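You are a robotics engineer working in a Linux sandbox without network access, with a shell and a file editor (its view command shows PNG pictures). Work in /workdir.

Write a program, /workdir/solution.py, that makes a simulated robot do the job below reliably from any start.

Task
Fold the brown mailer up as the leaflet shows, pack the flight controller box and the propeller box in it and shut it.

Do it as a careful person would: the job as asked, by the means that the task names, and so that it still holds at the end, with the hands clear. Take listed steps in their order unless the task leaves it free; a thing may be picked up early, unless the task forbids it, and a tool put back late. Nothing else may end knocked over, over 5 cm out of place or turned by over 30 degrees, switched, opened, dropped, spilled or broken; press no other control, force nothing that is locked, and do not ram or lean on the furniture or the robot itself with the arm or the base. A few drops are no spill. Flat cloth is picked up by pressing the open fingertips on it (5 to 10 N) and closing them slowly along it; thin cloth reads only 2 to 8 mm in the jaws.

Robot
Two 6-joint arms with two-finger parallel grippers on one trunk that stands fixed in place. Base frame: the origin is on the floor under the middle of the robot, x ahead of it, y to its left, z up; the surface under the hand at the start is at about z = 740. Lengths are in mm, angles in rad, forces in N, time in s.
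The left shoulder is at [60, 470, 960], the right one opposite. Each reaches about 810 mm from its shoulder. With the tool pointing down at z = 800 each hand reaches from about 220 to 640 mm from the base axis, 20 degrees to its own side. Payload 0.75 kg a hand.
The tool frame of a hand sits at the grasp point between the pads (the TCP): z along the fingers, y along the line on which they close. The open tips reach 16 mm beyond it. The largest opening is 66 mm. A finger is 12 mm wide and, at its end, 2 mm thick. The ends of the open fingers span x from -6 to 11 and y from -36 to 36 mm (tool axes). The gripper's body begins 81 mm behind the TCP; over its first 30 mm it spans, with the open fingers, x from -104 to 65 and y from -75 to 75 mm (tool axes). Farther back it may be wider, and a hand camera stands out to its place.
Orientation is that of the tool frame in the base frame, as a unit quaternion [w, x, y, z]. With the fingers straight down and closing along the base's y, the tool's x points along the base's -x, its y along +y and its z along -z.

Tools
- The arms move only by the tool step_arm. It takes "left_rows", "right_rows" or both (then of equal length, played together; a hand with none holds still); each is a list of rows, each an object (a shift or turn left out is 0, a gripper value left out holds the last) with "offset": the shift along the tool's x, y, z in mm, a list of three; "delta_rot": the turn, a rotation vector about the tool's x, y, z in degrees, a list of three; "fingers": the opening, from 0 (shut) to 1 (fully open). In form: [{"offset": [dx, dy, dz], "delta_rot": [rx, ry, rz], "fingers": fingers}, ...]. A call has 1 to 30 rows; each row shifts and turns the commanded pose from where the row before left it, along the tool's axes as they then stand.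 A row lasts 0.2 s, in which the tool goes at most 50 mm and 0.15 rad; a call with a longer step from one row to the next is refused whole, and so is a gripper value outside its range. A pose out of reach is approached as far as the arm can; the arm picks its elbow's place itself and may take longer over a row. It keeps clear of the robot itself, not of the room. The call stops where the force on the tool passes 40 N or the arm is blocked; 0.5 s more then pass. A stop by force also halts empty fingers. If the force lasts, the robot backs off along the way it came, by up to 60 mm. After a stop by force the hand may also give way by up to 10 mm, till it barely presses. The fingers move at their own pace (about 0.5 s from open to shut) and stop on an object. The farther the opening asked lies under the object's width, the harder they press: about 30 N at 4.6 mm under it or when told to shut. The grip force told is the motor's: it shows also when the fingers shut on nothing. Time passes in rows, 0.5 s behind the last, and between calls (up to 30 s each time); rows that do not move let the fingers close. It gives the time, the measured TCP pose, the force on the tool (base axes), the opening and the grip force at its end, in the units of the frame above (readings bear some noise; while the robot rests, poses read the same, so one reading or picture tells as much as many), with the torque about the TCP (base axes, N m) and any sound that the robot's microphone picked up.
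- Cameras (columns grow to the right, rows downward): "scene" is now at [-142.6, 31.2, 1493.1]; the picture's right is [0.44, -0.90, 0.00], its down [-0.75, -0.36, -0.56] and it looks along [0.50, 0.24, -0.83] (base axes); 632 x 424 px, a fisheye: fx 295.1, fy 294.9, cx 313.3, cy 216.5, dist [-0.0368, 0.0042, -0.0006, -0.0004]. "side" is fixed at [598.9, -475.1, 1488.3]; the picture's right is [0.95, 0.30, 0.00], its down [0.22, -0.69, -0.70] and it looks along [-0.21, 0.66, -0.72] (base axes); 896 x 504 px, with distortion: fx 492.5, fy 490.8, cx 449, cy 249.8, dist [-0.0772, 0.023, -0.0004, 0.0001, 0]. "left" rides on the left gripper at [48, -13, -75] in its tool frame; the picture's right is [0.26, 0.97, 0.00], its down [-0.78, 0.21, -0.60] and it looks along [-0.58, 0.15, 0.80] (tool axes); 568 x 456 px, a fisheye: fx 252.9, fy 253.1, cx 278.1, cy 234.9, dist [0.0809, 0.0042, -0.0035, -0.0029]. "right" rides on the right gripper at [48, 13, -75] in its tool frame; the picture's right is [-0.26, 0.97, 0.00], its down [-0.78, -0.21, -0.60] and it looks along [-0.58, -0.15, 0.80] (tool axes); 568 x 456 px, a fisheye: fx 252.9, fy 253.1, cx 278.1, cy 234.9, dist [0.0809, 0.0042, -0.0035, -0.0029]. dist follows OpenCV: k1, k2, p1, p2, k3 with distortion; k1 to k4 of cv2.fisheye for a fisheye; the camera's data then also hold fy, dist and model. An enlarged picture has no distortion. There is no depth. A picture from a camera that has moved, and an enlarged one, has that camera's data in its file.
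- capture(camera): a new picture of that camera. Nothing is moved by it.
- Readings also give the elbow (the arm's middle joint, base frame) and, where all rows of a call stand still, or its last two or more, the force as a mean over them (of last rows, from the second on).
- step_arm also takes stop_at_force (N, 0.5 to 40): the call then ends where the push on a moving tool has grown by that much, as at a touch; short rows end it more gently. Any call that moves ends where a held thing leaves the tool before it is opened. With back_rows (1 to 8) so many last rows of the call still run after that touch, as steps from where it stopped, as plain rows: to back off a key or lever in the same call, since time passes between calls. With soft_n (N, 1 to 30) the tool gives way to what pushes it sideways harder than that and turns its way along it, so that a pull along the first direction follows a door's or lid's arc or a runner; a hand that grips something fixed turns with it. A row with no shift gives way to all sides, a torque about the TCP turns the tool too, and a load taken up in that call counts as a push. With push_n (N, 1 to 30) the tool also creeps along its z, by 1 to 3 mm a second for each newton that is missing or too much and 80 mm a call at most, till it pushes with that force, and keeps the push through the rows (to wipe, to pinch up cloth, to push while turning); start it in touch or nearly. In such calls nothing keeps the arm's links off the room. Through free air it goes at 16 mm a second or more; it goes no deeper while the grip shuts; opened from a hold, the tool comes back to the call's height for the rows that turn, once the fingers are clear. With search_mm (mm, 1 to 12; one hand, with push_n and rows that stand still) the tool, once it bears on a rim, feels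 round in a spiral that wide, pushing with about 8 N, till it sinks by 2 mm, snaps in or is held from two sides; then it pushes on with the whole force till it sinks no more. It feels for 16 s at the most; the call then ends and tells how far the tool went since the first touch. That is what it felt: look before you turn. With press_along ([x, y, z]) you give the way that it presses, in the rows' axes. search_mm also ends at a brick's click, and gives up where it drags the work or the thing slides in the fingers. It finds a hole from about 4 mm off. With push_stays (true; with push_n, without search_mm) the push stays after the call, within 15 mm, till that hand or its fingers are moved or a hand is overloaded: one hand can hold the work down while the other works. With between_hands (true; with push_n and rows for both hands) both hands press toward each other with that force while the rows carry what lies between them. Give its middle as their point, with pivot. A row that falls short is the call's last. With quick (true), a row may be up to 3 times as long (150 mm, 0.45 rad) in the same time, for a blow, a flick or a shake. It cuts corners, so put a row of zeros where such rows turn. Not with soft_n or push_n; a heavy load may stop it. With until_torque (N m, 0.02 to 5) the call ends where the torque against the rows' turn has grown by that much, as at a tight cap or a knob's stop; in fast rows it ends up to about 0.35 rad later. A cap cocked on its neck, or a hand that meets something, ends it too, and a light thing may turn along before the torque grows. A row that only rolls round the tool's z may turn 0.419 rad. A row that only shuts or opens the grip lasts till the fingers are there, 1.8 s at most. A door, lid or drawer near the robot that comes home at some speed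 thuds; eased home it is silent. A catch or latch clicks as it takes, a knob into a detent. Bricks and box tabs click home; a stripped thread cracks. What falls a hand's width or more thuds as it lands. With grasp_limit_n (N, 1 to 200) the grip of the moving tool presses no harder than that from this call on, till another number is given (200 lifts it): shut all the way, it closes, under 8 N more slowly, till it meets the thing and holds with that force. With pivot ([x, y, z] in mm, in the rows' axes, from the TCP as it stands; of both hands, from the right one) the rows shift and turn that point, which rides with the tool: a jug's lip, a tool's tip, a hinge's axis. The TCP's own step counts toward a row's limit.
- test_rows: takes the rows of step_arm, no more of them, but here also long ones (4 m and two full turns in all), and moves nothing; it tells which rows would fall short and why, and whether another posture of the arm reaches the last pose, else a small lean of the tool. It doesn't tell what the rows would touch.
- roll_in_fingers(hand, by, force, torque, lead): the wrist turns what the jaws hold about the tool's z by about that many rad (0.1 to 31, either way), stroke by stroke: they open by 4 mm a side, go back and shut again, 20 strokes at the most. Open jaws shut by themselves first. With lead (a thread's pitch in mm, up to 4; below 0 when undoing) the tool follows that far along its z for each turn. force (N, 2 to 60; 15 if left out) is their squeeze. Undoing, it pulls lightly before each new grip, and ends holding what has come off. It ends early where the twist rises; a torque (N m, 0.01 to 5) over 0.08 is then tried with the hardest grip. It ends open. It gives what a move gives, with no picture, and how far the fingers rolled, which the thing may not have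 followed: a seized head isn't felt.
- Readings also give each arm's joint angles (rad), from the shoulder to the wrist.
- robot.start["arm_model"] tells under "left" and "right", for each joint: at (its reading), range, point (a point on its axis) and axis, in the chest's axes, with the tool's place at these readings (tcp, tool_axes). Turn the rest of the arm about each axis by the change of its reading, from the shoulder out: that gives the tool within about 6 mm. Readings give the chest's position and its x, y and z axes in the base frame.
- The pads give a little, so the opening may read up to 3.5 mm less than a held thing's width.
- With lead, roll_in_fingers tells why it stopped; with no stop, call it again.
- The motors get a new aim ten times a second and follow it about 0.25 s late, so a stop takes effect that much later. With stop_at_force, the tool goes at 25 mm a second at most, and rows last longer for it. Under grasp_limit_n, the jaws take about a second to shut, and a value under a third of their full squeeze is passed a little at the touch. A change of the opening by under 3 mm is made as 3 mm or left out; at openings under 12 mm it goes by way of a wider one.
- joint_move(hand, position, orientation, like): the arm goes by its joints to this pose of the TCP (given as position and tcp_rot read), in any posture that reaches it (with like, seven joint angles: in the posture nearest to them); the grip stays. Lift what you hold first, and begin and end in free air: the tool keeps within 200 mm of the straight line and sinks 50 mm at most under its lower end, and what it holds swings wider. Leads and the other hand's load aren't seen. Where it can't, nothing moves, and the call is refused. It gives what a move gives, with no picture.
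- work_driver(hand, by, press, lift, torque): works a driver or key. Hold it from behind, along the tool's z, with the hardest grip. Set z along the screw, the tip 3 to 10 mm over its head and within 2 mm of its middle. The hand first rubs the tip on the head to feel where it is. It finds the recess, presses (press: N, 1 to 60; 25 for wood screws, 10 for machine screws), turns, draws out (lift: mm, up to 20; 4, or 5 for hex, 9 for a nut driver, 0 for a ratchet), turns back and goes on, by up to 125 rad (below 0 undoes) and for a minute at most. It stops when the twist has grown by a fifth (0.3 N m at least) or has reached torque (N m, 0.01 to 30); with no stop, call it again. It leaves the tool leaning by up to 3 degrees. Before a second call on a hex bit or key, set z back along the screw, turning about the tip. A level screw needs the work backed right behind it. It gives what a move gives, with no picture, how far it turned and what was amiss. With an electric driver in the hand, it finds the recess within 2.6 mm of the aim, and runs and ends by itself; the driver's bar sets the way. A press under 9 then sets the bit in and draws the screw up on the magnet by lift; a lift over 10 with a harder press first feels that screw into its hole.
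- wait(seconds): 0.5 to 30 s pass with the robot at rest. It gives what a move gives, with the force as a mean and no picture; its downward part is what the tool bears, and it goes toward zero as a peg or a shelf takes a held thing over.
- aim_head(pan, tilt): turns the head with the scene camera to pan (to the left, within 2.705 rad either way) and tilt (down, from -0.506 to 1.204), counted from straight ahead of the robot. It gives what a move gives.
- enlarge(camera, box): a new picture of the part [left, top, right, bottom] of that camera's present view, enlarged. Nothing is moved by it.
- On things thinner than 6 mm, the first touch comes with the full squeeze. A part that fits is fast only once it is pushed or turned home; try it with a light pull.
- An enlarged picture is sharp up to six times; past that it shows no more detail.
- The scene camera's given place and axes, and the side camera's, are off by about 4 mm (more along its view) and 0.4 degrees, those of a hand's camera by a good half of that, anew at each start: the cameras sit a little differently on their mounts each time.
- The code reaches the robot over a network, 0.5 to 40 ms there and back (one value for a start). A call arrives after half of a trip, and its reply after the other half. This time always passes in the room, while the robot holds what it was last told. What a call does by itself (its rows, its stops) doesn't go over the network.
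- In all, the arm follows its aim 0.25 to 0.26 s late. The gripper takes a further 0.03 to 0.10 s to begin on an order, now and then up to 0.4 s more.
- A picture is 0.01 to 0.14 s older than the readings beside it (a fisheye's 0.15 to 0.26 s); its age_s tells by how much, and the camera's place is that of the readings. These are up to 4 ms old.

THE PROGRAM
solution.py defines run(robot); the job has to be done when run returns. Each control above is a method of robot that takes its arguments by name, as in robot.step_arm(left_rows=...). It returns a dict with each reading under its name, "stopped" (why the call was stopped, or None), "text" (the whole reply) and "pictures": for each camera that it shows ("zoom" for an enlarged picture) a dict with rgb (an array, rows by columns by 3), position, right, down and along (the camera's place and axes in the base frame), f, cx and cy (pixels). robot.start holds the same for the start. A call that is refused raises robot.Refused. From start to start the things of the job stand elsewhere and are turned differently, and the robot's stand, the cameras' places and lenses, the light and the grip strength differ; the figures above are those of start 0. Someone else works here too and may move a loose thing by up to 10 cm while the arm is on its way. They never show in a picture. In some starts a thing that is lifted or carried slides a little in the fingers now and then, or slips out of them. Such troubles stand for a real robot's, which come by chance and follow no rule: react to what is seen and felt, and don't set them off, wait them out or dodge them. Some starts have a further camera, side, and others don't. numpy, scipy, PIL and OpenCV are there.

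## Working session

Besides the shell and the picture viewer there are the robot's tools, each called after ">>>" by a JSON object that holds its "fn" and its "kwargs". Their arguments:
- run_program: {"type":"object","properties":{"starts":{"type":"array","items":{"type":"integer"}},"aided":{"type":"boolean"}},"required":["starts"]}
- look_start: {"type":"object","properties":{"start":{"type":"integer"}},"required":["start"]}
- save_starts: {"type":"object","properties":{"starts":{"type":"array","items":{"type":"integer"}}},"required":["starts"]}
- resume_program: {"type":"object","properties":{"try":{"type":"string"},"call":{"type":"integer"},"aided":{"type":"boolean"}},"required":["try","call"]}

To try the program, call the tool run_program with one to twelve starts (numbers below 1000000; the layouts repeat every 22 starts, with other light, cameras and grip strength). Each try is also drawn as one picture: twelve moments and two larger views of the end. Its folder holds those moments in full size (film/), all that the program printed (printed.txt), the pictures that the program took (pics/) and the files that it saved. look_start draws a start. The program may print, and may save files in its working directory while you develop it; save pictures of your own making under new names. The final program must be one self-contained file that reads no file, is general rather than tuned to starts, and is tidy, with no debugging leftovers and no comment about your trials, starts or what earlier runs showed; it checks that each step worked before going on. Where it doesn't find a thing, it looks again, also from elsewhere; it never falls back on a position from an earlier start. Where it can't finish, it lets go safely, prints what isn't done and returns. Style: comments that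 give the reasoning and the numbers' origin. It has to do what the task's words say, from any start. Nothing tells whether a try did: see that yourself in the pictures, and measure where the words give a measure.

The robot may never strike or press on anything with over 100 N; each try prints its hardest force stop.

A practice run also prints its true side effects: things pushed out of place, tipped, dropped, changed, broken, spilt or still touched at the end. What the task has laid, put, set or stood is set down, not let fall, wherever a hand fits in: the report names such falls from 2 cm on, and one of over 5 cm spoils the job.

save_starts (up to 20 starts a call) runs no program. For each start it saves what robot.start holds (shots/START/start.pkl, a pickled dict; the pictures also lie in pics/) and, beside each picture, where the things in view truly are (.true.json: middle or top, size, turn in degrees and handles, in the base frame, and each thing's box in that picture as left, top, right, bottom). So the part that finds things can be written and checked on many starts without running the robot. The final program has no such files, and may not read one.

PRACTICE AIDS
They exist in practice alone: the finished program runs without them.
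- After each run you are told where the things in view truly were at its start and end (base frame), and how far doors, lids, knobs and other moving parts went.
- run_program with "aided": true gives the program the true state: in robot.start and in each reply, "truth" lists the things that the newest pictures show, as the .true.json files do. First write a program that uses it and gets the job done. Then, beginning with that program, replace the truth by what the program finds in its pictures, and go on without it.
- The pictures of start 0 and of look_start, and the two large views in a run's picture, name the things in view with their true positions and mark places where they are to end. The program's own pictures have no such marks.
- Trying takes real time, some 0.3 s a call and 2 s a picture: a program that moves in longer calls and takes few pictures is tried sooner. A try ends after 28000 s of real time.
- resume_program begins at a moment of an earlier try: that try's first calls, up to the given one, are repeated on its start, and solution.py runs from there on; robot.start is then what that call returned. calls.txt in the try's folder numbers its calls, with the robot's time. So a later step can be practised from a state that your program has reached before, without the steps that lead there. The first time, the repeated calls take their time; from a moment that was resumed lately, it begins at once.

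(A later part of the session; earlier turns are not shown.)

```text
truly, parts that move: brown mailer right wall top turns from 90 (shut) to 0 (open) degrees: 0 at the start, 0 to 98.8 on the way, 81.7 at the end; brown mailer right outer wall turns from 90 (shut) to 0 (open) degrees: -0 at the start, -0.1 to 90.5 on the way, 89.6 at the end; brown mailer right inner wall turns from 90 (shut) to 0 (open) degrees: 0 at the start, 0 to 108 on the way, 97.5 at the end; brown mailer right front ear turns from 90 (shut) to 0 (open) degrees: -0 at the start, -37.6 to 172 on the way, 89.5 at the end; brown mailer right back ear turns from 90 (shut) to 0 (open) degrees: 0 at the start, -74.4 to 172 on the way, 89.5 at the end; brown mailer left inner wall turns from 90 (shut) to 0 (open) degrees: 0 at the start, 0 to 111.2 on the way, 98.6 at the end; brown mailer left wall top turns from 90 (shut) to 0 (open) degrees: 0 at the start, -0.3 to 95.6 on the way, 80.7 at the end; brown mailer left outer wall turns from 90 (shut) to 0 (open) degrees: -0 at the start, -1.6 to 90.5 on the way, 89.6 at the end

start 10: the program ran to its end; ended at 1096 s after 519 calls; force stops 2, the hardest at 40 N; side effects: none; picture: runs/054_start10/film.png
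truly, at the start (base frame, mm): brown mailer middle [332.0, 104.0, 741.0], turned -94.0 degrees; flight controller box middle [411.0, -163.0, 749.0], turned 106.0 degrees; brown mailer inside top [336.0, 103.0, 743.0], turned -94.0 degrees; propeller box middle [289.0, 433.0, 749.0], turned -72.0 degrees; brown mailer right outer wall middle [323.0, -21.0, 741.0], turned to -0.0 degrees (shut 90.0, open 0.0); brown mailer right front ear middle [237.0, -4.0, 741.0], turned to -0.0 degrees (shut 90.0, open 0.0); brown mailer right wall top middle [320.0, -56.0, 741.0], turned to 0.0 degrees (shut 90.0, open 0.0); brown mailer right inner wall middle [318.0, -90.0, 741.0], turned to 0.0 degrees (shut 90.0, open 0.0); brown mailer front wall middle [245.0, 110.0, 741.0], turned to -0.0 degrees (shut 90.0, open 0.0); brown mailer right back ear middle [410.0, -17.0, 741.0], turned to 0.0 degrees (shut 90.0, open 0.0); brown mailer back wall middle [420.0, 97.0, 741.0], turned to -0.0 degrees (shut 90.0, open 0.0); brown mailer right lid wing middle [499.0, -14.0, 741.0], turned to 0.0 degrees (shut 90.0, open 0.0); brown mailer left front ear middle [254.0, 225.0, 741.0], turned to -0.0 degrees (shut 90.0, open 0.0); small blue pack middle [298.0, -243.0, 749.0], turned -88.0 degrees; brown mailer left outer wall middle [341.0, 228.0, 741.0], turned to -0.0 degrees (shut 90.0, open 0.0); brown mailer lid middle [506.0, 91.0, 741.0], turned to -0.0 degrees (shut 90.0, open 0.0)
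truly, at the end (base frame, mm): brown mailer middle [371.0, 61.0, 741.0], turned -92.0 degrees; flight controller box middle [369.0, 33.0, 752.0], turned 178.0 degrees; brown mailer inside top [375.0, 61.0, 743.0], turned -92.0 degrees; propeller box middle [372.0, 96.0, 752.0], turned 178.0 degrees; small white pack middle [378.0, -243.0, 749.0], turned -86.0 degrees; small blue pack middle [298.0, -243.0, 749.0], turned -88.0 degrees; small blue pack middle [378.0, -295.0, 749.0], turned -92.0 degrees; small red pack middle [298.0, -295.0, 749.0], turned -87.0 degrees; brown mailer right wall top middle [368.0, -29.0, 805.0], turned to 80.2 degrees (shut 90.0, open 0.0); brown mailer left wall top middle [374.0, 151.0, 805.0], turned to 81.1 degrees (shut 90.0, open 0.0); brown mailer right outer wall middle [368.0, -32.0, 773.0], turned to 89.6 degrees (shut 90.0, open 0.0); brown mailer left outer wall middle [374.0, 155.0, 773.0], turned to 89.6 degrees (shut 90.0, open 0.0); brown mailer right inner wall middle [368.0, -25.0, 775.0], turned to 99.0 degrees (shut 90.0, open 0.0); brown mailer right back ear middle [398.0, -30.0, 771.0], turned to 89.5 degrees (shut 90.0, open 0.0); brown mailer left front ear middle [342.0, 152.0, 772.0], turned to 89.5 degrees (shut 90.0, open 0.0); brown mailer right lid wing middle [369.0, -19.0, 779.0], turned to 95.4 degrees (shut 90.0, open 0.0)
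truly, parts that move: brown mailer right outer wall turns from 90 (shut) to 0 (open) degrees: -0 at the start, -0.1 to 90.3 on the way, 89.6 at the end; brown mailer right front ear turns from 90 (shut) to 0 (open) degrees: -0 at the start, -43.2 to 172 on the way, 89.5 at the end; brown mailer right wall top turns from 90 (shut) to 0 (open) degrees: 0 at the start, 0 to 98.1 on the way, 80.2 at the end; brown mailer right inner wall turns from 90 (shut) to 0 (open) degrees: 0 at the start, -0.1 to 105.4 on the way, 99 at the end; brown mailer front wall turns from 90 (shut) to 0 (open) degrees: -0 at the start, -0 to 150.6 on the way, 89.2 at the end; brown mailer right back ear turns from 90 (shut) to 0 (open) degrees: 0 at the start, -68.5 to 172 on the way, 89.5 at the end; brown mailer back wall turns from 90 (shut) to 0 (open) degrees: -0 at the start, -0.1 to 158.2 on the way, 91.2 at the end; brown mailer right lid wing turns from 90 (shut) to 0 (open) degrees: 0 at the start, 0 to 172 on the way, 95.4 at the end
raising the front wall: stopped in row 6 (right hand): the force on the tool passed its limit at 40 N (the readings are from after the stop); the commanded pose is now the measured one
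raising the front wall: stopped in row 6 (right hand): the force on the tool passed its limit at 40 N (the readings are from after the stop); the commanded pose is now the measured one

start 23: the program ran to its end; ended at 1043 s after 500 calls; force stops 0; side effects: none; picture: runs/054_start23/film.png
truly, at the start (base frame, mm): brown mailer middle [405.0, 91.0, 741.0], turned -28.0 degrees; flight controller box middle [396.0, -130.0, 749.0], turned 136.0 degrees; brown mailer inside top [407.0, 95.0, 743.0], turned -28.0 degrees; propeller box middle [309.0, 434.0, 749.0], turned 49.0 degrees; brown mailer left lid wing middle [393.0, 295.0, 741.0], turned to 0.0 degrees (shut 90.0, open 0.0); brown mailer left back ear middle [344.0, 221.0, 741.0], turned to 0.0 degrees (shut 90.0, open 0.0); brown mailer front wall middle [365.0, 14.0, 741.0], turned to 0.0 degrees (shut 90.0, open 0.0); brown mailer left front ear middle [263.0, 68.0, 741.0], turned to -0.0 degrees (shut 90.0, open 0.0); brown mailer tuck flap middle [525.0, 319.0, 741.0], turned to -0.0 degrees (shut 90.0, open 0.0); brown mailer lid middle [486.0, 246.0, 741.0], turned to -0.0 degrees (shut 90.0, open 0.0); brown mailer left outer wall middle [295.0, 149.0, 741.0], turned to -0.0 degrees (shut 90.0, open 0.0); brown mailer back wall middle [446.0, 169.0, 741.0], turned to -0.0 degrees (shut 90.0, open 0.0); brown mailer left wall top middle [264.0, 165.0, 741.0], turned to 0.0 degrees (shut 90.0, open 0.0); brown mailer left inner wall middle [233.0, 181.0, 741.0], turned to 0.0 degrees (shut 90.0, open 0.0); brown mailer right front ear middle [467.0, -39.0, 741.0], turned to -0.0 degrees (shut 90.0, open 0.0); small blue pack middle [248.0, -243.0, 749.0], turned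 -88.0 degrees
truly, at the end (base frame, mm): brown mailer middle [372.0, 73.0, 741.0], turned -90.0 degrees; flight controller box middle [372.0, 42.0, 752.0], turned -179.0 degrees; brown mailer inside top [376.0, 73.0, 743.0], turned -90.0 degrees; propeller box middle [371.0, 111.0, 752.0], turned 0.0 degrees; small white pack middle [328.0, -243.0, 749.0], turned -86.0 degrees; small blue pack middle [328.0, -295.0, 749.0], turned -92.0 degrees; brown mailer left wall top middle [372.0, 163.0, 805.0], turned to 80.9 degrees (shut 90.0, open 0.0); brown mailer right wall top middle [372.0, -17.0, 805.0], turned to 80.9 degrees (shut 90.0, open 0.0); small blue pack middle [248.0, -243.0, 749.0], turned -88.0 degrees; brown mailer right outer wall middle [372.0, -21.0, 773.0], turned to 89.6 degrees (shut 90.0, open 0.0); brown mailer left outer wall middle [372.0, 166.0, 773.0], turned to 89.6 degrees (shut 90.0, open 0.0); pack caddy middle [451.0, -295.0, 745.0], turned -90.0 degrees; brown mailer right inner wall middle [372.0, -14.0, 775.0], turned to 98.3 degrees (shut 90.0, open 0.0); brown mailer right front ear middle [340.0, -17.0, 772.0], turned to 89.5 degrees (shut 90.0, open 0.0); brown mailer right back ear middle [403.0, -17.0, 771.0], turned to 89.5 degrees (shut 90.0, open 0.0); brown mailer left inner wall middle [372.0, 159.0, 775.0], turned to 98.4 degrees (shut 90.0, open 0.0)
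truly, parts that move: brown mailer left lid wing turns from 90 (shut) to 0 (open) degrees: 0 at the start, -23.7 to 172 on the way, 94.9 at the end; brown mailer left back ear turns from 90 (shut) to 0 (open) degrees: 0 at the start, -70.5 to 170.5 on the way, 89.5 at the end; brown mailer front wall turns from 90 (shut) to 0 (open) degrees: 0 at the start, 0 to 150 on the way, 89.2 at the end; brown mailer left front ear turns from 90 (shut) to 0 (open) degrees: -0 at the start, -37.4 to 172 on the way, 89.5 at the end; brown mailer tuck flap turns from 90 (shut) to 0 (open) degrees: -0 at the start, -1.1 to 132.7 on the way, 88.4 at the end; brown mailer lid turns from 90 (shut) to 0 (open) degrees: -0 at the start, -55.6 to 91.2 on the way, 91.2 at the end; brown mailer left outer wall turns from 90 (shut) to 0 (open) degrees: -0 at the start, -0.8 to 90.4 on the way, 89.6 at the end; brown mailer back wall turns from 90 (shut) to 0 (open) degrees: -0 at the start, -0.1 to 158.7 on the way, 91.2 at the end

start 41: the program ran to its end; ended at 1022 s after 487 calls; force stops 0; side effects: none; picture: runs/054_start41/film.png
truly, at the start (base frame, mm): brown mailer middle [328.0, 109.0, 741.0], turned -121.0 degrees; flight controller box middle [388.0, -170.0, 749.0], turned -22.0 degrees; brown mailer inside top [331.0, 107.0, 743.0], turned -121.0 degrees; propeller box middle [324.0, 376.0, 749.0], turned -22.0 degrees; brown mailer right outer wall middle [263.0, 2.0, 741.0], turned to -0.0 degrees (shut 90.0, open 0.0); brown mailer right wall top middle [245.0, -28.0, 741.0], turned to 0.0 degrees (shut 90.0, open 0.0); brown mailer right back ear middle [343.0, -34.0, 741.0], turned to 0.0 degrees (shut 90.0, open 0.0); brown mailer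 right inner wall middle [228.0, -57.0, 741.0], turned to 0.0 degrees (shut 90.0, open 0.0); brown mailer left inner wall middle [428.0, 276.0, 741.0], turned to 0.0 degrees (shut 90.0, open 0.0); brown mailer right front ear middle [194.0, 55.0, 741.0], turned to -0.0 degrees (shut 90.0, open 0.0); brown mailer left wall top middle [410.0, 246.0, 741.0], turned to 0.0 degrees (shut 90.0, open 0.0); brown mailer left outer wall middle [392.0, 216.0, 741.0], turned to -0.0 degrees (shut 90.0, open 0.0); brown mailer left front ear middle [313.0, 252.0, 741.0], turned to -0.0 degrees (shut 90.0, open 0.0); brown mailer back wall middle [403.0, 64.0, 741.0], turned to -0.0 degrees (shut 90.0, open 0.0); brown mailer right lid wing middle [423.0, -71.0, 741.0], turned to 0.0 degrees (shut 90.0, open 0.0); brown mailer front wall middle [252.0, 154.0, 741.0], turned to 0.0 degrees (shut 90.0, open 0.0)
truly, at the end (base frame, mm): brown mailer middle [369.0, 67.0, 741.0], turned -94.0 degrees; flight controller box middle [368.0, 36.0, 752.0], turned -6.0 degrees; brown mailer inside top [373.0, 66.0, 743.0], turned -94.0 degrees; propeller box middle [375.0, 105.0, 752.0], turned 175.0 degrees; small white pack middle [328.0, -243.0, 749.0], turned -86.0 degrees; small blue pack middle [328.0, -295.0, 749.0], turned -92.0 degrees; small blue pack middle [248.0, -243.0, 749.0], turned -88.0 degrees; brown mailer left wall top middle [376.0, 156.0, 805.0], turned to 80.5 degrees (shut 90.0, open 0.0); brown mailer right wall top middle [362.0, -23.0, 805.0], turned to 80.9 degrees (shut 90.0, open 0.0); brown mailer right outer wall middle [362.0, -27.0, 773.0], turned to 89.6 degrees (shut 90.0, open 0.0); brown mailer left outer wall middle [376.0, 160.0, 773.0], turned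 to 89.6 degrees (shut 90.0, open 0.0); brown mailer right inner wall middle [363.0, -20.0, 775.0], turned to 98.4 degrees (shut 90.0, open 0.0); small red pack middle [248.0, -295.0, 749.0], turned -87.0 degrees; brown mailer right back ear middle [393.0, -26.0, 771.0], turned to 89.5 degrees (shut 90.0, open 0.0); brown mailer left inner wall middle [375.0, 153.0, 775.0], turned to 98.8 degrees (shut 90.0, open 0.0); brown mailer right lid wing middle [364.0, -14.0, 779.0], turned to 94.2 degrees (shut 90.0, open 0.0)
truly, parts that move: brown mailer right outer wall turns from 90 (shut) to 0 (open) degrees: -0 at the start, -0.1 to 90.5 on the way, 89.6 at the end; brown mailer right wall top turns from 90 (shut) to 0 (open) degrees: 0 at the start, 0 to 98.8 on the way, 80.9 at the end; brown mailer right back ear turns from 90 (shut) to 0 (open) degrees: 0 at the start, -75.4 to 172 on the way, 89.5 at the end; brown mailer right inner wall turns from 90 (shut) to 0 (open) degrees: 0 at the start, -0.1 to 111.1 on the way, 98.4 at the end; brown mailer left inner wall turns from 90 (shut) to 0 (open) degrees: 0 at the start, 0 to 112.7 on the way, 98.8 at the end; brown mailer right front ear turns from 90 (shut) to 0 (open) degrees: -0 at the start, -39.8 to 172 on the way, 89.5 at the end; brown mailer left wall top turns from 90 (shut) to 0 (open) degrees: 0 at the start, -0.5 to 97.7 on the way, 80.5 at the end; brown mailer left outer wall turns from 90 (shut) to 0 (open) degrees: -0 at the start, -1.4 to 90.5 on the way, 89.6 at the end

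start 33: the program ran to its end; ended at 1008 s after 470 calls; force stops 0; side effects: none; picture: runs/054_start33/film.png
truly, at the start (base frame, mm): brown mailer middle [361.0, 126.0, 741.0], turned -120.0 degrees; flight controller box middle [367.0, -126.0, 749.0], turned 122.0 degrees; brown mailer inside top [365.0, 124.0, 743.0], turned -120.0 degrees; propeller box middle [301.0, 499.0, 749.0], turned 129.0 degrees; brown mailer right back ear middle [378.0, -17.0, 741.0], turned to 0.0 degrees (shut 90.0, open 0.0); brown mailer right outer wall middle [298.0, 19.0, 741.0], turned to -0.0 degrees (shut 90.0, open 0.0); brown mailer right wall top middle [281.0, -11.0, 741.0], turned to 0.0 degrees (shut 90.0, open 0.0); brown mailer right inner wall middle [263.0, -41.0, 741.0], turned to 0.0 degrees (shut 90.0, open 0.0); brown mailer back wall middle [438.0, 82.0, 741.0], turned to -0.0 degrees (shut 90.0, open 0.0); brown mailer right lid wing middle [459.0, -53.0, 741.0], turned to 0.0 degrees (shut 90.0, open 0.0); brown mailer right front ear middle [229.0, 71.0, 741.0], turned to -0.0 degrees (shut 90.0, open 0.0); brown mailer lid middle [512.0, 38.0, 741.0], turned to -0.0 degrees (shut 90.0, open 0.0); brown mailer front wall middle [286.0, 171.0, 741.0], turned to 0.0 degrees (shut 90.0, open 0.0); brown mailer left front ear middle [345.0, 269.0, 741.0], turned to -0.0 degrees (shut 90.0, open 0.0); brown mailer left wall top middle [442.0, 264.0, 741.0], turned to 0.0 degrees (shut 90.0, open 0.0); brown mailer left inner wall middle [460.0, 294.0, 741.0], turned to 0.0 degrees (shut 90.0, open 0.0)
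truly, at the end (base frame, mm): brown mailer middle [377.0, 66.0, 741.0], turned -93.0 degrees; flight controller box middle [373.0, 37.0, 752.0], turned 176.0 degrees; brown mailer inside top [381.0, 66.0, 743.0], turned -93.0 degrees; propeller box middle [377.0, 104.0, 752.0], turned -4.0 degrees; small white pack middle [378.0, -243.0, 749.0], turned -86.0 degrees; small blue pack middle [298.0, -243.0, 749.0], turned -88.0 degrees; small blue pack middle [378.0, -295.0, 749.0], turned -92.0 degrees; small red pack middle [298.0, -295.0, 749.0], turned -87.0 degrees; brown mailer left wall top middle [383.0, 156.0, 805.0], turned to 81.1 degrees (shut 90.0, open 0.0); brown mailer right wall top middle [372.0, -24.0, 805.0], turned to 80.6 degrees (shut 90.0, open 0.0); brown mailer right outer wall middle [372.0, -27.0, 773.0], turned to 89.6 degrees (shut 90.0, open 0.0); brown mailer left outer wall middle [383.0, 160.0, 773.0], turned to 89.6 degrees (shut 90.0, open 0.0); brown mailer left inner wall middle [382.0, 152.0, 775.0], turned to 98.2 degrees (shut 90.0, open 0.0); brown mailer right inner wall middle [372.0, -20.0, 775.0], turned to 98.7 degrees (shut 90.0, open 0.0); brown mailer right back ear middle [403.0, -26.0, 771.0], turned to 89.5 degrees (shut 90.0, open 0.0); brown mailer left lid wing middle [383.0, 146.0, 779.0], turned to 95.7 degrees (shut 90.0, open 0.0)
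truly, parts that move: brown mailer right back ear turns from 90 (shut) to 0 (open) degrees: 0 at the start, -73.2 to 167.6 on the way, 89.5 at the end; brown mailer right outer wall turns from 90 (shut) to 0 (open) degrees: -0 at the start, -0.1 to 90.4 on the way, 89.6 at the end; brown mailer right wall top turns from 90 (shut) to 0 (open) degrees: 0 at the start, 0 to 98.8 on the way, 80.6 at the end; brown mailer right inner wall turns from 90 (shut) to 0 (open) degrees: 0 at the start, -0.1 to 111.8 on the way, 98.7 at the end; brown mailer back wall turns from 90 (shut) to 0 (open) degrees: -0 at the start, -0.1 to 159.5 on the way, 91.2 at the end; brown mailer right lid wing turns from 90 (shut) to 0 (open) degrees: 0 at the start, 0 to 172 on the way, 95.7 at the end; brown mailer right front ear turns from 90 (shut) to 0 (open) degrees: -0 at the start, -40.3 to 172 on the way, 89.5 at the end; brown mailer lid turns from 90 (shut) to 0 (open) degrees: -0 at the start, -58.8 to 91.3 on the way, 91.2 at the end

start 36: the program ran to its end; ended at 1006 s after 482 calls; force stops 0; side effects: none; picture: runs/054_start36/film.png
truly, at the start (base frame, mm): brown mailer middle [329.0, 149.0, 741.0], turned -62.0 degrees; flight controller box middle [305.0, -109.0, 749.0], turned 17.0 degrees; brown mailer inside top [333.0, 151.0, 743.0], turned -62.0 degrees; propeller box middle [367.0, 506.0, 749.0], turned -17.0 degrees; brown mailer right front ear middle [308.0, 7.0, 741.0], turned to -0.0 degrees (shut 90.0, open 0.0); brown mailer front wall middle [252.0, 107.0, 741.0], turned to 0.0 degrees (shut 90.0, open 0.0); brown mailer right outer wall middle [389.0, 39.0, 741.0], turned to -0.0 degrees (shut 90.0, open 0.0); brown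 mailer right wall top middle [405.0, 8.0, 741.0], turned to 0.0 degrees (shut 90.0, open 0.0); brown mailer right inner wall middle [422.0, -22.0, 741.0], turned to 0.0 degrees (shut 90.0, open 0.0); brown mailer right back ear middle [460.0, 89.0, 741.0], turned to 0.0 degrees (shut 90.0, open 0.0); brown mailer left front ear middle [199.0, 209.0, 741.0], turned to -0.0 degrees (shut 90.0, open 0.0); brown mailer back wall middle [407.0, 191.0, 741.0], turned to -0.0 degrees (shut 90.0, open 0.0); brown mailer left outer wall middle [270.0, 259.0, 741.0], turned to -0.0 degrees (shut 90.0, open 0.0); small blue pack middle [248.0, -193.0, 749.0], turned -88.0 degrees; small white pack middle [328.0, -193.0, 749.0], turned -86.0 degrees; brown mailer left back ear middle [351.0, 291.0, 741.0], turned to 0.0 degrees (shut 90.0, open 0.0)
truly, at the end (base frame, mm): brown mailer middle [377.0, 78.0, 741.0], turned -96.0 degrees; flight controller box middle [370.0, 48.0, 752.0], turned 175.0 degrees; brown mailer inside top [381.0, 78.0, 743.0], turned -96.0 degrees; propeller box middle [383.0, 112.0, 752.0], turned -6.0 degrees; small white pack middle [328.0, -193.0, 749.0], turned -86.0 degrees; small blue pack middle [328.0, -245.0, 749.0], turned -92.0 degrees; small blue pack middle [248.0, -193.0, 749.0], turned -88.0 degrees; small red pack middle [248.0, -245.0, 749.0], turned -87.0 degrees; small red pack middle [328.0, -297.0, 749.0], turned -93.0 degrees; pack caddy middle [451.0, -245.0, 745.0], turned -90.0 degrees; brown mailer left wall top middle [386.0, 168.0, 805.0], turned to 80.5 degrees (shut 90.0, open 0.0); brown mailer right wall top middle [367.0, -12.0, 805.0], turned to 81.2 degrees (shut 90.0, open 0.0); brown mailer right outer wall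 middle [367.0, -15.0, 773.0], turned to 89.6 degrees (shut 90.0, open 0.0); brown mailer left outer wall middle [386.0, 171.0, 773.0], turned to 89.6 degrees (shut 90.0, open 0.0); brown mailer right inner wall middle [368.0, -8.0, 775.0], turned to 98.1 degrees (shut 90.0, open 0.0); brown mailer right back ear middle [398.0, -15.0, 771.0], turned to 89.5 degrees (shut 90.0, open 0.0)
truly, parts that move: brown mailer right front ear turns from 90 (shut) to 0 (open) degrees: -0 at the start, -42.1 to 172 on the way, 89.5 at the end; brown mailer front wall turns from 90 (shut) to 0 (open) degrees: 0 at the start, 0 to 150.3 on the way, 89.2 at the end; brown mailer right outer wall turns from 90 (shut) to 0 (open) degrees: -0 at the start, -0.1 to 90.5 on the way, 89.6 at the end; brown mailer right wall top turns from 90 (shut) to 0 (open) degrees: 0 at the start, 0 to 99.1 on the way, 81.2 at the end; brown mailer right inner wall turns from 90 (shut) to 0 (open) degrees: 0 at the start, 0 to 108.1 on the way, 98.1 at the end; brown mailer right back ear turns from 90 (shut) to 0 (open) degrees: 0 at the start, -71.8 to 169.9 on the way, 89.5 at the end; brown mailer left front ear turns from 90 (shut) to 0 (open) degrees: -0 at the start, -36.7 to 172 on the way, 89.5 at the end; brown mailer back wall turns from 90 (shut) to 0 (open) degrees: -0 at the start, -0.1 to 159.1 on the way, 91.2 at the end
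moving the propeller box: the propeller box is not in the fingers

start 38: the program ran to its end; ended at 1050 s after 501 calls; force stops 0; side effects: none; picture: runs/054_start38/film.png
truly, at the start (base frame, mm): brown mailer middle [371.0, 79.0, 741.0], turned -61.0 degrees; flight controller box middle [295.0, -166.0, 749.0], turned -104.0 degrees; brown mailer inside top [375.0, 81.0, 743.0], turned -61.0 degrees; propeller box middle [341.0, 465.0, 749.0], turned 20.0 degrees; brown mailer right front ear middle [352.0, -64.0, 741.0], turned to -0.0 degrees (shut 90.0, open 0.0); brown mailer front wall middle [295.0, 36.0, 741.0], turned to 0.0 degrees (shut 90.0, open 0.0); brown mailer left back ear middle [391.0, 222.0, 741.0], turned to 0.0 degrees (shut 90.0, open 0.0); brown mailer left wall top middle [293.0, 219.0, 741.0], turned to 0.0 degrees (shut 90.0, open 0.0); brown mailer left outer wall middle [310.0, 188.0, 741.0], turned to -0.0 degrees (shut 90.0, open 0.0); brown mailer left inner wall middle [276.0, 248.0, 741.0], turned to 0.0 degrees (shut 90.0, open 0.0); brown mailer right outer wall middle [433.0, -30.0, 741.0], turned to -0.0 degrees (shut 90.0, open 0.0); brown mailer left lid wing middle [472.0, 256.0, 741.0], turned to 0.0 degrees (shut 90.0, open 0.0); brown mailer right wall top middle [450.0, -60.0, 741.0], turned to 0.0 degrees (shut 90.0, open 0.0); brown mailer left front ear middle [240.0, 137.0, 741.0], turned to -0.0 degrees (shut 90.0, open 0.0); brown mailer back wall middle [448.0, 122.0, 741.0], turned to -0.0 degrees (shut 90.0, open 0.0); brown mailer right inner wall middle [466.0, -90.0, 741.0], turned to 0.0 degrees (shut 90.0, open 0.0)
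truly, at the end (base frame, mm): brown mailer middle [375.0, 41.0, 741.0], turned -94.0 degrees; flight controller box middle [374.0, 11.0, 752.0], turned 175.0 degrees; brown mailer inside top [379.0, 40.0, 743.0], turned -94.0 degrees; propeller box middle [376.0, 78.0, 752.0], turned -5.0 degrees; small white pack middle [378.0, -243.0, 749.0], turned -86.0 degrees; small blue pack middle [298.0, -243.0, 749.0], turned -88.0 degrees; small blue pack middle [378.0, -295.0, 749.0], turned -92.0 degrees; small red pack middle [298.0, -295.0, 749.0], turned -87.0 degrees; brown mailer right wall top middle [368.0, -49.0, 805.0], turned to 82.0 degrees (shut 90.0, open 0.0); small red pack middle [378.0, -347.0, 749.0], turned -93.0 degrees; brown mailer right outer wall middle [368.0, -53.0, 773.0], turned to 89.6 degrees (shut 90.0, open 0.0); small white pack middle [298.0, -347.0, 749.0], turned -94.0 degrees; brown mailer right front ear middle [337.0, -47.0, 772.0], turned to 89.5 degrees (shut 90.0, open 0.0); brown mailer right inner wall middle [369.0, -45.0, 774.0], turned to 97.3 degrees (shut 90.0, open 0.0); brown mailer right back ear middle [399.0, -52.0, 771.0], turned to 89.5 degrees (shut 90.0, open 0.0); brown mailer right lid wing middle [370.0, -38.0, 779.0], turned to 97.4 degrees (shut 90.0, open 0.0)
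truly, parts that move: brown mailer right front ear turns from 90 (shut) to 0 (open) degrees: -0 at the start, -36.5 to 172 on the way, 89.5 at the end; brown mailer front wall turns from 90 (shut) to 0 (open) degrees: 0 at the start, 0 to 149 on the way, 89.2 at the end; brown mailer left back ear turns from 90 (shut) to 0 (open) degrees: 0 at the start, -74.3 to 171.3 on the way, 89.5 at the end; brown mailer left wall top turns from 90 (shut) to 0 (open) degrees: 0 at the start, 0 to 97.9 on the way, 81.9 at the end; brown mailer left outer wall turns from 90 (shut) to 0 (open) degrees: -0 at the start, -2.9 to 90.5 on the way, 89.6 at the end; brown mailer left inner wall turns from 90 (shut) to 0 (open) degrees: 0 at the start, -0.1 to 107.6 on the way, 97.4 at the end; brown mailer right outer wall turns from 90 (shut) to 0 (open) degrees: -0 at the start, -0.1 to 90.5 on the way, 89.6 at the end; brown mailer left lid wing turns from 90 (shut) to 0 (open) degrees: 0 at the start, -16.2 to 172 on the way, 97.3 at the end

start 42: the program ran to its end; ended at 1219 s after 579 calls; force stops 1, the hardest at 40 N; side effects: none; picture: runs/054_start42/film.png
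truly, at the start (base frame, mm): brown mailer middle [407.0, 248.0, 741.0], turned -168.0 degrees; flight controller box middle [350.0, -111.0, 749.0], turned -147.0 degrees; brown mailer inside top [407.0, 244.0, 743.0], turned -168.0 degrees; propeller box middle [356.0, 465.0, 749.0], turned -125.0 degrees; brown mailer right lid wing middle [341.0, 55.0, 741.0], turned to 0.0 degrees (shut 90.0, open 0.0); brown mailer right back ear middle [313.0, 139.0, 741.0], turned to 0.0 degrees (shut 90.0, open 0.0); brown mailer right wall top middle [250.0, 214.0, 741.0], turned to 0.0 degrees (shut 90.0, open 0.0); brown mailer lid middle [444.0, 78.0, 741.0], turned to -0.0 degrees (shut 90.0, open 0.0); brown mailer right inner wall middle [217.0, 207.0, 741.0], turned to 0.0 degrees (shut 90.0, open 0.0); brown mailer right outer wall middle [284.0, 221.0, 741.0], turned to -0.0 degrees (shut 90.0, open 0.0); brown mailer back wall middle [426.0, 162.0, 741.0], turned to -0.0 degrees (shut 90.0, open 0.0); brown mailer tuck flap middle [462.0, -3.0, 741.0], turned to -0.0 degrees (shut 90.0, open 0.0); brown mailer right front ear middle [276.0, 308.0, 741.0], turned to -0.0 degrees (shut 90.0, open 0.0); brown mailer front wall middle [388.0, 334.0, 741.0], turned to 0.0 degrees (shut 90.0, open 0.0); brown mailer left lid wing middle [547.0, 100.0, 741.0], turned to 0.0 degrees (shut 90.0, open 0.0); small blue pack middle [248.0, -243.0, 749.0], turned -88.0 degrees
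truly, at the end (base frame, mm): brown mailer middle [371.0, 60.0, 741.0], turned -98.0 degrees; flight controller box middle [367.0, 29.0, 752.0], turned 171.0 degrees; brown mailer inside top [375.0, 59.0, 743.0], turned -98.0 degrees; propeller box middle [378.0, 95.0, 752.0], turned -8.0 degrees; small white pack middle [328.0, -243.0, 749.0], turned -86.0 degrees; small blue pack middle [248.0, -243.0, 749.0], turned -88.0 degrees; small blue pack middle [328.0, -295.0, 749.0], turned -92.0 degrees; brown mailer right wall top middle [358.0, -29.0, 805.0], turned to 80.9 degrees (shut 90.0, open 0.0); brown mailer left wall top middle [384.0, 149.0, 805.0], turned to 78.9 degrees (shut 90.0, open 0.0); small red pack middle [248.0, -295.0, 749.0], turned -87.0 degrees; brown mailer right outer wall middle [358.0, -33.0, 773.0], turned to 89.6 degrees (shut 90.0, open 0.0); brown mailer left front ear middle [352.0, 154.0, 772.0], turned to 89.5 degrees (shut 90.0, open 0.0); brown mailer right inner wall middle [359.0, -26.0, 775.0], turned to 98.4 degrees (shut 90.0, open 0.0); brown mailer left outer wall middle [384.0, 152.0, 773.0], turned to 89.7 degrees (shut 90.0, open 0.0); brown mailer right back ear middle [389.0, -34.0, 771.0], turned to 89.5 degrees (shut 90.0, open 0.0); brown mailer right lid wing middle [361.0, -20.0, 779.0], turned to 94.5 degrees (shut 90.0, open 0.0)
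truly, parts that move: brown mailer right lid wing turns from 90 (shut) to 0 (open) degrees: 0 at the start, 0 to 172 on the way, 94.5 at the end; brown mailer right back ear turns from 90 (shut) to 0 (open) degrees: 0 at the start, -74.1 to 168.6 on the way, 89.5 at the end; brown mailer right wall top turns from 90 (shut) to 0 (open) degrees: 0 at the start, 0 to 99 on the way, 80.9 at the end; brown mailer lid turns from 90 (shut) to 0 (open) degrees: -0 at the start, -57.8 to 91.2 on the way, 91.2 at the end; brown mailer right inner wall turns from 90 (shut) to 0 (open) degrees: 0 at the start, -0.1 to 104.1 on the way, 98.4 at the end; brown mailer right outer wall turns from 90 (shut) to 0 (open) degrees: -0 at the start, -0.1 to 90.4 on the way, 89.6 at the end; brown mailer back wall turns from 90 (shut) to 0 (open) degrees: -0 at the start, -0.1 to 159.7 on the way, 91.2 at the end; brown mailer tuck flap turns from 90 (shut) to 0 (open) degrees: -0 at the start, -0 to 133.7 on the way, 88.4 at the end
moving the propeller box: the propeller box is not in the fingers
raising the front wall: stopped in row 6 (right hand): the force on the tool passed its limit at 40 N (the readings are from after the stop); the commanded pose is now the measured one

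start 47: the program ran to its end; ended at 1024 s after 490 calls; force stops 0; side effects: none; picture: runs/054_start47/film.png
truly, at the start (base frame, mm): brown mailer middle [392.0, 135.0, 741.0], turned -87.0 degrees; flight controller box middle [451.0, -175.0, 749.0], turned -166.0 degrees; brown mailer inside top [396.0, 135.0, 743.0], turned -87.0 degrees; propeller box middle [396.0, 494.0, 749.0], turned 2.0 degrees; brown mailer right inner wall middle [401.0, -59.0, 741.0], turned to 0.0 degrees (shut 90.0, open 0.0); brown mailer right wall top middle [399.0, -25.0, 741.0], turned to 0.0 degrees (shut 90.0, open 0.0); brown mailer right front ear middle [311.0, 16.0, 741.0], turned to -0.0 degrees (shut 90.0, open 0.0); brown mailer right outer wall middle [398.0, 10.0, 741.0], turned to -0.0 degrees (shut 90.0, open 0.0); brown mailer left inner wall middle [384.0, 329.0, 741.0], turned to 0.0 degrees (shut 90.0, open 0.0); brown mailer left wall top middle [385.0, 295.0, 741.0], turned to 0.0 degrees (shut 90.0, open 0.0); brown mailer left outer wall middle [387.0, 260.0, 741.0], turned to -0.0 degrees (shut 90.0, open 0.0); brown mailer right back ear middle [484.0, 24.0, 741.0], turned to 0.0 degrees (shut 90.0, open 0.0); brown mailer left front ear middle [300.0, 246.0, 741.0], turned to -0.0 degrees (shut 90.0, open 0.0); brown mailer left back ear middle [474.0, 254.0, 741.0], turned to 0.0 degrees (shut 90.0, open 0.0); small white pack middle [378.0, -243.0, 749.0], turned -86.0 degrees; small blue pack middle [298.0, -243.0, 749.0], turned -88.0 degrees
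truly, at the end (base frame, mm): brown mailer middle [362.0, 39.0, 741.0], turned -100.0 degrees; flight controller box middle [356.0, 8.0, 752.0], turned 170.0 degrees; brown mailer inside top [365.0, 38.0, 743.0], turned -100.0 degrees; propeller box middle [371.0, 77.0, 752.0], turned 171.0 degrees; small blue pack middle [298.0, -243.0, 749.0], turned -88.0 degrees; small white pack middle [378.0, -243.0, 749.0], turned -86.0 degrees; small red pack middle [298.0, -295.0, 749.0], turned -87.0 degrees; small blue pack middle [378.0, -295.0, 749.0], turned -92.0 degrees; brown mailer right wall top middle [346.0, -50.0, 805.0], turned to 80.8 degrees (shut 90.0, open 0.0); brown mailer right outer wall middle [346.0, -54.0, 773.0], turned to 89.6 degrees (shut 90.0, open 0.0); small white pack middle [298.0, -347.0, 749.0], turned -94.0 degrees; brown mailer right inner wall middle [347.0, -47.0, 775.0], turned to 98.5 degrees (shut 90.0, open 0.0); brown mailer right front ear middle [315.0, -45.0, 772.0], turned to 89.5 degrees (shut 90.0, open 0.0); brown mailer right back ear middle [377.0, -55.0, 771.0], turned to 89.5 degrees (shut 90.0, open 0.0); small red pack middle [378.0, -347.0, 749.0], turned -93.0 degrees; brown mailer right lid wing middle [349.0, -40.0, 779.0], turned to 95.7 degrees (shut 90.0, open 0.0)
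truly, parts that move: brown mailer right inner wall turns from 90 (shut) to 0 (open) degrees: 0 at the start, 0 to 107.6 on the way, 98.5 at the end; brown mailer right wall top turns from 90 (shut) to 0 (open) degrees: 0 at the start, 0 to 98.9 on the way, 80.8 at the end; brown mailer right front ear turns from 90 (shut) to 0 (open) degrees: -0 at the start, -40.4 to 172 on the way, 89.5 at the end; brown mailer right outer wall turns from 90 (shut) to 0 (open) degrees: -0 at the start, -0.1 to 90.5 on the way, 89.6 at the end; brown mailer left inner wall turns from 90 (shut) to 0 (open) degrees: 0 at the start, 0 to 110.7 on the way, 100.8 at the end; brown mailer left wall top turns from 90 (shut) to 0 (open) degrees: 0 at the start, -0.3 to 80.2 on the way, 78.4 at the end; brown mailer left outer wall turns from 90 (shut) to 0 (open) degrees: -0 at the start, -1.1 to 90.5 on the way, 89.7 at the end; brown mailer right back ear turns from 90 (shut) to 0 (open) degrees: 0 at the start, -72.8 to 172 on the way, 89.5 at the end

start 56: the program ran to its end; ended at 1074 s after 512 calls; force stops 0; side effects: none; picture: runs/054_start56/film.png
truly, at the start (base frame, mm): brown mailer middle [391.0, 174.0, 741.0], turned -132.0 degrees; flight controller box middle [316.0, -163.0, 749.0], turned -32.0 degrees; brown mailer inside top [394.0, 171.0, 743.0], turned -132.0 degrees; propeller box middle [366.0, 424.0, 749.0], turned 163.0 degrees; brown mailer left front ear middle [403.0, 317.0, 741.0], turned to -0.0 degrees (shut 90.0, open 0.0); brown mailer front wall middle [326.0, 232.0, 741.0], turned to 0.0 degrees (shut 90.0, open 0.0); brown mailer right inner wall middle [261.0, 29.0, 741.0], turned to 0.0 degrees (shut 90.0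, open 0.0); brown mailer right wall top middle [284.0, 55.0, 741.0], turned to 0.0 degrees (shut 90.0, open 0.0); brown mailer right outer wall middle [307.0, 80.0, 741.0], turned to -0.0 degrees (shut 90.0, open 0.0); brown mailer right back ear middle [378.0, 30.0, 741.0], turned to 0.0 degrees (shut 90.0, open 0.0); brown mailer left outer wall middle [474.0, 267.0, 741.0], turned to -0.0 degrees (shut 90.0, open 0.0); brown mailer left wall top middle [498.0, 292.0, 741.0], turned to 0.0 degrees (shut 90.0, open 0.0); brown mailer left inner wall middle [520.0, 318.0, 741.0], turned to 0.0 degrees (shut 90.0, open 0.0); brown mailer right lid wing middle [451.0, -22.0, 741.0], turned to 0.0 degrees (shut 90.0, open 0.0); brown mailer right front ear middle [250.0, 146.0, 741.0], turned to -0.0 degrees (shut 90.0, open 0.0); brown mailer left back ear middle [532.0, 201.0, 741.0], turned to 0.0 degrees (shut 90.0, open 0.0)
truly, at the end (base frame, mm): brown mailer middle [371.0, 76.0, 741.0], turned -93.0 degrees; flight controller box middle [366.0, 46.0, 752.0], turned 177.0 degrees; brown mailer inside top [375.0, 75.0, 743.0], turned -93.0 degrees; propeller box middle [376.0, 111.0, 752.0], turned 178.0 degrees; small white pack middle [378.0, -243.0, 749.0], turned -86.0 degrees; small blue pack middle [298.0, -243.0, 749.0], turned -88.0 degrees; small blue pack middle [378.0, -295.0, 749.0], turned -92.0 degrees; brown mailer left wall top middle [375.0, 166.0, 805.0], turned to 81.1 degrees (shut 90.0, open 0.0); brown mailer right wall top middle [366.0, -15.0, 805.0], turned to 80.4 degrees (shut 90.0, open 0.0); small red pack middle [298.0, -295.0, 749.0], turned -87.0 degrees; brown mailer right outer wall middle [366.0, -18.0, 773.0], turned to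 89.6 degrees (shut 90.0, open 0.0); brown mailer left outer wall middle [375.0, 169.0, 773.0], turned to 89.6 degrees (shut 90.0, open 0.0); brown mailer left front ear middle [343.0, 167.0, 772.0], turned to 89.5 degrees (shut 90.0, open 0.0); brown mailer right inner wall middle [366.0, -11.0, 775.0], turned to 98.8 degrees (shut 90.0, open 0.0); brown mailer left inner wall middle [375.0, 162.0, 775.0], turned to 98.2 degrees (shut 90.0, open 0.0); brown mailer right back ear middle [397.0, -16.0, 771.0], turned to 89.5 degrees (shut 90.0, open 0.0)
truly, parts that move: brown mailer left front ear turns from 90 (shut) to 0 (open) degrees: -0 at the start, -36.6 to 172 on the way, 89.5 at the end; brown mailer front wall turns from 90 (shut) to 0 (open) degrees: 0 at the start, 0 to 149.8 on the way, 89.2 at the end; brown mailer right inner wall turns from 90 (shut) to 0 (open) degrees: 0 at the start, 0 to 111.3 on the way, 98.8 at the end; brown mailer right wall top turns from 90 (shut) to 0 (open) degrees: 0 at the start, 0 to 99 on the way, 80.4 at the end; brown mailer right outer wall turns from 90 (shut) to 0 (open) degrees: -0 at the start, -0.1 to 90.5 on the way, 89.6 at the end; brown mailer right back ear turns from 90 (shut) to 0 (open) degrees: 0 at the start, -71.5 to 172 on the way, 89.5 at the end; brown mailer left outer wall turns from 90 (shut) to 0 (open) degrees: -0 at the start, -2.2 to 90.5 on the way, 89.6 at the end; brown mailer left wall top turns from 90 (shut) to 0 (open) degrees: 0 at the start, -0.4 to 99 on the way, 81.1 at the end
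```

```bash
cd /workdir; for k in 10 42; do echo "=== $k"; grep -a -A200 "stage back" runs/054_start$k/log.txt | sed '/stage raise_walls/q' | grep -av "^lag\|^      true\|^edge" | cut -c1-210; done
```

```text
=== 10
== stage back call 132 t264 real 377
-- raising the front wall
align [-11.  -10.1   0. ] -0.1
look 0.61 [375.9  83.2] -89.8 back=89 lid=-27 
align [-3.9  0.8  0. ] -0.2
hold [38.  -0.9  3.2]
look 0.57 [375.2  83.2] -89.76 back=89 lid=-28 LFE=3 
look 0.6 [375.5  82.6] -89.5 back=89 lid=-28 LFE=20 
[75] M[371.0, 80.0, 741.0] y-89.0 t0 front=79 back=88 lid=-27 LFE=22 LBE=-26 RBE=-34  | l [ 82 -41 65] e[ 5 -0 -7] F[ 2 -5 -7] g66 | r [38 -1 3] e[ 1 -0 0] F[-0 3 19] g56
hold [40.5 33.5  3.2]
[behind] M[371.0, 79.0, 741.0] y-89.0 t0 front=20 back=87 lid=-27 LFE=22 LBE=-26 RBE=-34  | l [ 52 -105  38] e[-1 0 1] F[ 1 -2 2] g66 | r [41 33 3] e[ 0 -0 -0] F[-7 5 18] g55
[110] M[372.0, 80.0, 743.0] y-90.0 t1 front=113 back=86 lid=-27 LFE=14 LBE=-26 LO=-4 LT=3 RBE=-34  | l [ 66 -18 67] e[1 1 0] F[ 5 -9 8] g54 | r [41 34 4] e[0 0 1] F[-2 3 20] g56
  STOP call 180 stopped in row 6 (right hand): the force on the tool passed its limit at 40 N (the readings are from after the stop); the commanded pose is now the measured one
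SNAG stopped in row 6 (right hand): the force on the tool passed its limit at 40 N (the readings are from after the stop); the commanded pose is now the measured one
[snag] M[377.0, 81.0, 741.0] y-93.0 t0 front=134 back=85 lid=-27 LBE=-26 RBE=-34  | l [ 61 -15 36] e[0 0 0] F[-3 1 -0] g31 | r [42 35 3] e[0 0 0] F[-1 1 2] g56
look 0.59 [398.9  84.8] -103.36 front=68 back=84 lid=-27 
-- raising the front wall
align [-26.9  -0.8   0. ] 13.36
look 0.59 [375.9  89.9] -90.17 front=68 back=81 lid=-27 
align [-3.9 -5.9  0. ] 0.17
hold [39.3 32.4  3.4]
[behind] M[373.0, 89.0, 741.0] y-90.0 t0 front=69 back=81 lid=-27 LFE=2 LBE=-26 RBE=-34  | l [ 61 -59 65] e[0 0 0] F[ 1 -1 2] g66 | r [40 32 3] e[ 0 0 -0] F[-5 4 20] g56
[110] M[373.0, 89.0, 741.0] y-90.0 t0 front=116 back=81 lid=-27 LFE=2 LBE=-26 LW=-3 RBE=-34  | l [ 67 -13 68] e[2 5 1] F[ 1 -4 3] g54 | r [40 33 3] e[ 0 0 -0] F[-4 2 18] g56
  STOP call 212 stopped in row 6 (right hand): the force on the tool passed its limit at 40 N (the readings are from after the stop); the commanded pose is now the measured one
SNAG stopped in row 6 (right hand): the force on the tool passed its limit at 40 N (the readings are from after the stop); the commanded pose is now the measured one
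[snag] M[375.0, 89.0, 741.0] y-92.0 t0 front=138 back=81 lid=-27 LFE=-11 LBE=-26 RFE=-9 RBE=-34  | l [ 58 -17 34] e[0 0 0] F[-1 1 2] g30 | r [40 33 3] e[0 0 0] F[-1 -1 3] g56
look 0.64 [395.8  93.3] -102.01 front=73 back=81 lid=-27 LFE=-3 
-- raising the front wall
align [-23.8  -9.3   0. ] 12.01
look 0.65 [376.1  88.3] -90.86 front=73 back=81 lid=-27 LFE=-3 
align [-4.1 -4.3  0. ] 0.86
hold [39.3 30.7  3.1]
[behind] M[372.0, 87.0, 741.0] y-91.0 t0 front=74 back=80 lid=-27 LFE=-3 LBE=-26 RBE=-34  | l [ 60 -59 63] e[0 0 0] F[ 2 -2 3] g66 | r [39 31 3] e[ 0 0 -0] F[-1 2 20] g55
[110] M[372.0, 87.0, 741.0] y-91.0 t0 front=117 back=80 lid=-27 LFE=-3 LBE=-26 LW=-3 RBE=-34  | l [ 69 -12 68] e[5 7 2] F[ 1 -5 3] g54 | r [39 31 3] e[ 0 0 -0] F[-2 0 21] g55
[158] M[375.0, 87.0, 741.0] y-93.0 t0 front=151 back=81 lid=-27 LFE=-39 LBE=-26 RFE=-43 RBE=-34  | l [ 55 -12 28] e[-10 -17 -2] F[ 1 -12 19] g29 | r [40 31 3] e[ 0 1 -0] F[ 0 1 19] g56
look 0.62 [378.8  88.5] -92.68 front=89 back=82 lid=-28 LFE=-15 RFE=-23 
== stage raise_walls call 251 t516 real 718
=== 42
== stage back call 209 t440 real 640
-- raising the front wall
align [-7.8 -4.6  0. ] 1.13
look 0.66 [376.6  87.2] -91.37 back=90 lid=-32 
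align [-4.6 -3.2  0. ] 1.37
hold [38.2 -2.4  3. ]
look 0.73 [375.3  87.1] -91.1 back=91 lid=-34 LFE=13 
[75] M[377.0, 84.0, 741.0] y-92.0 t0 front=76 back=89 lid=-31 LFE=18 LBE=-34 RBE=-42  | l [ 82 -41 66] e[ 5 -0 -5] F[ 2 -5 -6] g66 | r [39 -1 3] e[ 1 0 -0] F[-2 2 21] g56
hold [39.2 33.2  3.3]
[behind] M[377.0, 83.0, 741.0] y-92.0 t0 front=24 back=88 lid=-31 LFE=21 LBE=-34 RBE=-42  | l [ 51 -103  40] e[-1 -0 -0] F[ 2 -1 1] g66 | r [39 33 3] e[ 0 -0 -0] F[-5 3 18] g56
[110] M[378.0, 83.0, 742.0] y-93.0 t1 front=108 back=88 lid=-31 LFE=12 LBE=-34 LO=-2 LT=2 RBE=-42  | l [ 64 -18 68] e[-1 1 2] F[ 2 -8 6] g54 | r [39 33 3] e[0 0 0] F[-7 4 19] g56
  STOP call 250 stopped in row 6 (right hand): the force on the tool passed its limit at 40 N (the readings are from after the stop); the commanded pose is now the measured one
SNAG stopped in row 6 (right hand): the force on the tool passed its limit at 40 N (the readings are from after the stop); the commanded pose is now the measured one
[snag] M[383.0, 83.0, 741.0] y-95.0 t0 front=140 back=86 lid=-31 LFE=-14 LBE=-34 RFE=-12 RBE=-42  | l [61 -9 33] e[0 0 0] F[ 1 -1 3] g30 | r [40 35 3] e[0 0 0] F[-7 2 3] g56
look 0.55 [397.7  86. ] -104.12 front=69 back=87 lid=-32 LFE=-6 
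-- raising the front wall
align [-25.7  -2.    0. ] 14.12
look 0.56 [386.6  91.1] -95.03 front=69 back=85 lid=-30 LFE=-4 
align [-14.6  -7.1   0. ] 5.03
look 0.58 [380.7  85.8] -93.22 front=69 back=85 lid=-30 
align [-8.7 -1.8  0. ] 3.22
look 0.53 [378.   86.3] -92.0 front=69 back=85 lid=-30 
align [-6.  -2.3  0. ] 2.0
hold [40.  32.7  3.1]
[behind] M[379.0, 85.0, 741.0] y-92.0 t0 front=71 back=85 lid=-31 LFE=-2 LBE=-34 RBE=-42  | l [ 63 -59 65] e[0 0 0] F[ 2 -2 2] g66 | r [40 33 3] e[ 0 -0 -0] F[-5 3 19] g55
[110] M[379.0, 85.0, 741.0] y-92.0 t0 front=114 back=85 lid=-31 LFE=-2 LBE=-34 RBE=-42  | l [ 67 -14 67] e[3 4 1] F[ 1 -3 4] g54 | r [40 33 3] e[ 0 -0 -0] F[-5 3 18] g55
[158] M[381.0, 85.0, 741.0] y-93.0 t0 front=150 back=84 lid=-30 LFE=-40 LBE=-34 RFE=-43 RBE=-42  | l [ 53 -15 27] e[-12 -19 -3] F[ 1 -11 19] g30 | r [41 33 3] e[ 1 1 -0] F[-4 2 18] g56
look 0.57 [380.4  86.2] -92.72 front=88 back=85 lid=-30 LFE=-21 RFE=-23 
== stage raise_walls call 314 t651 real 939
```

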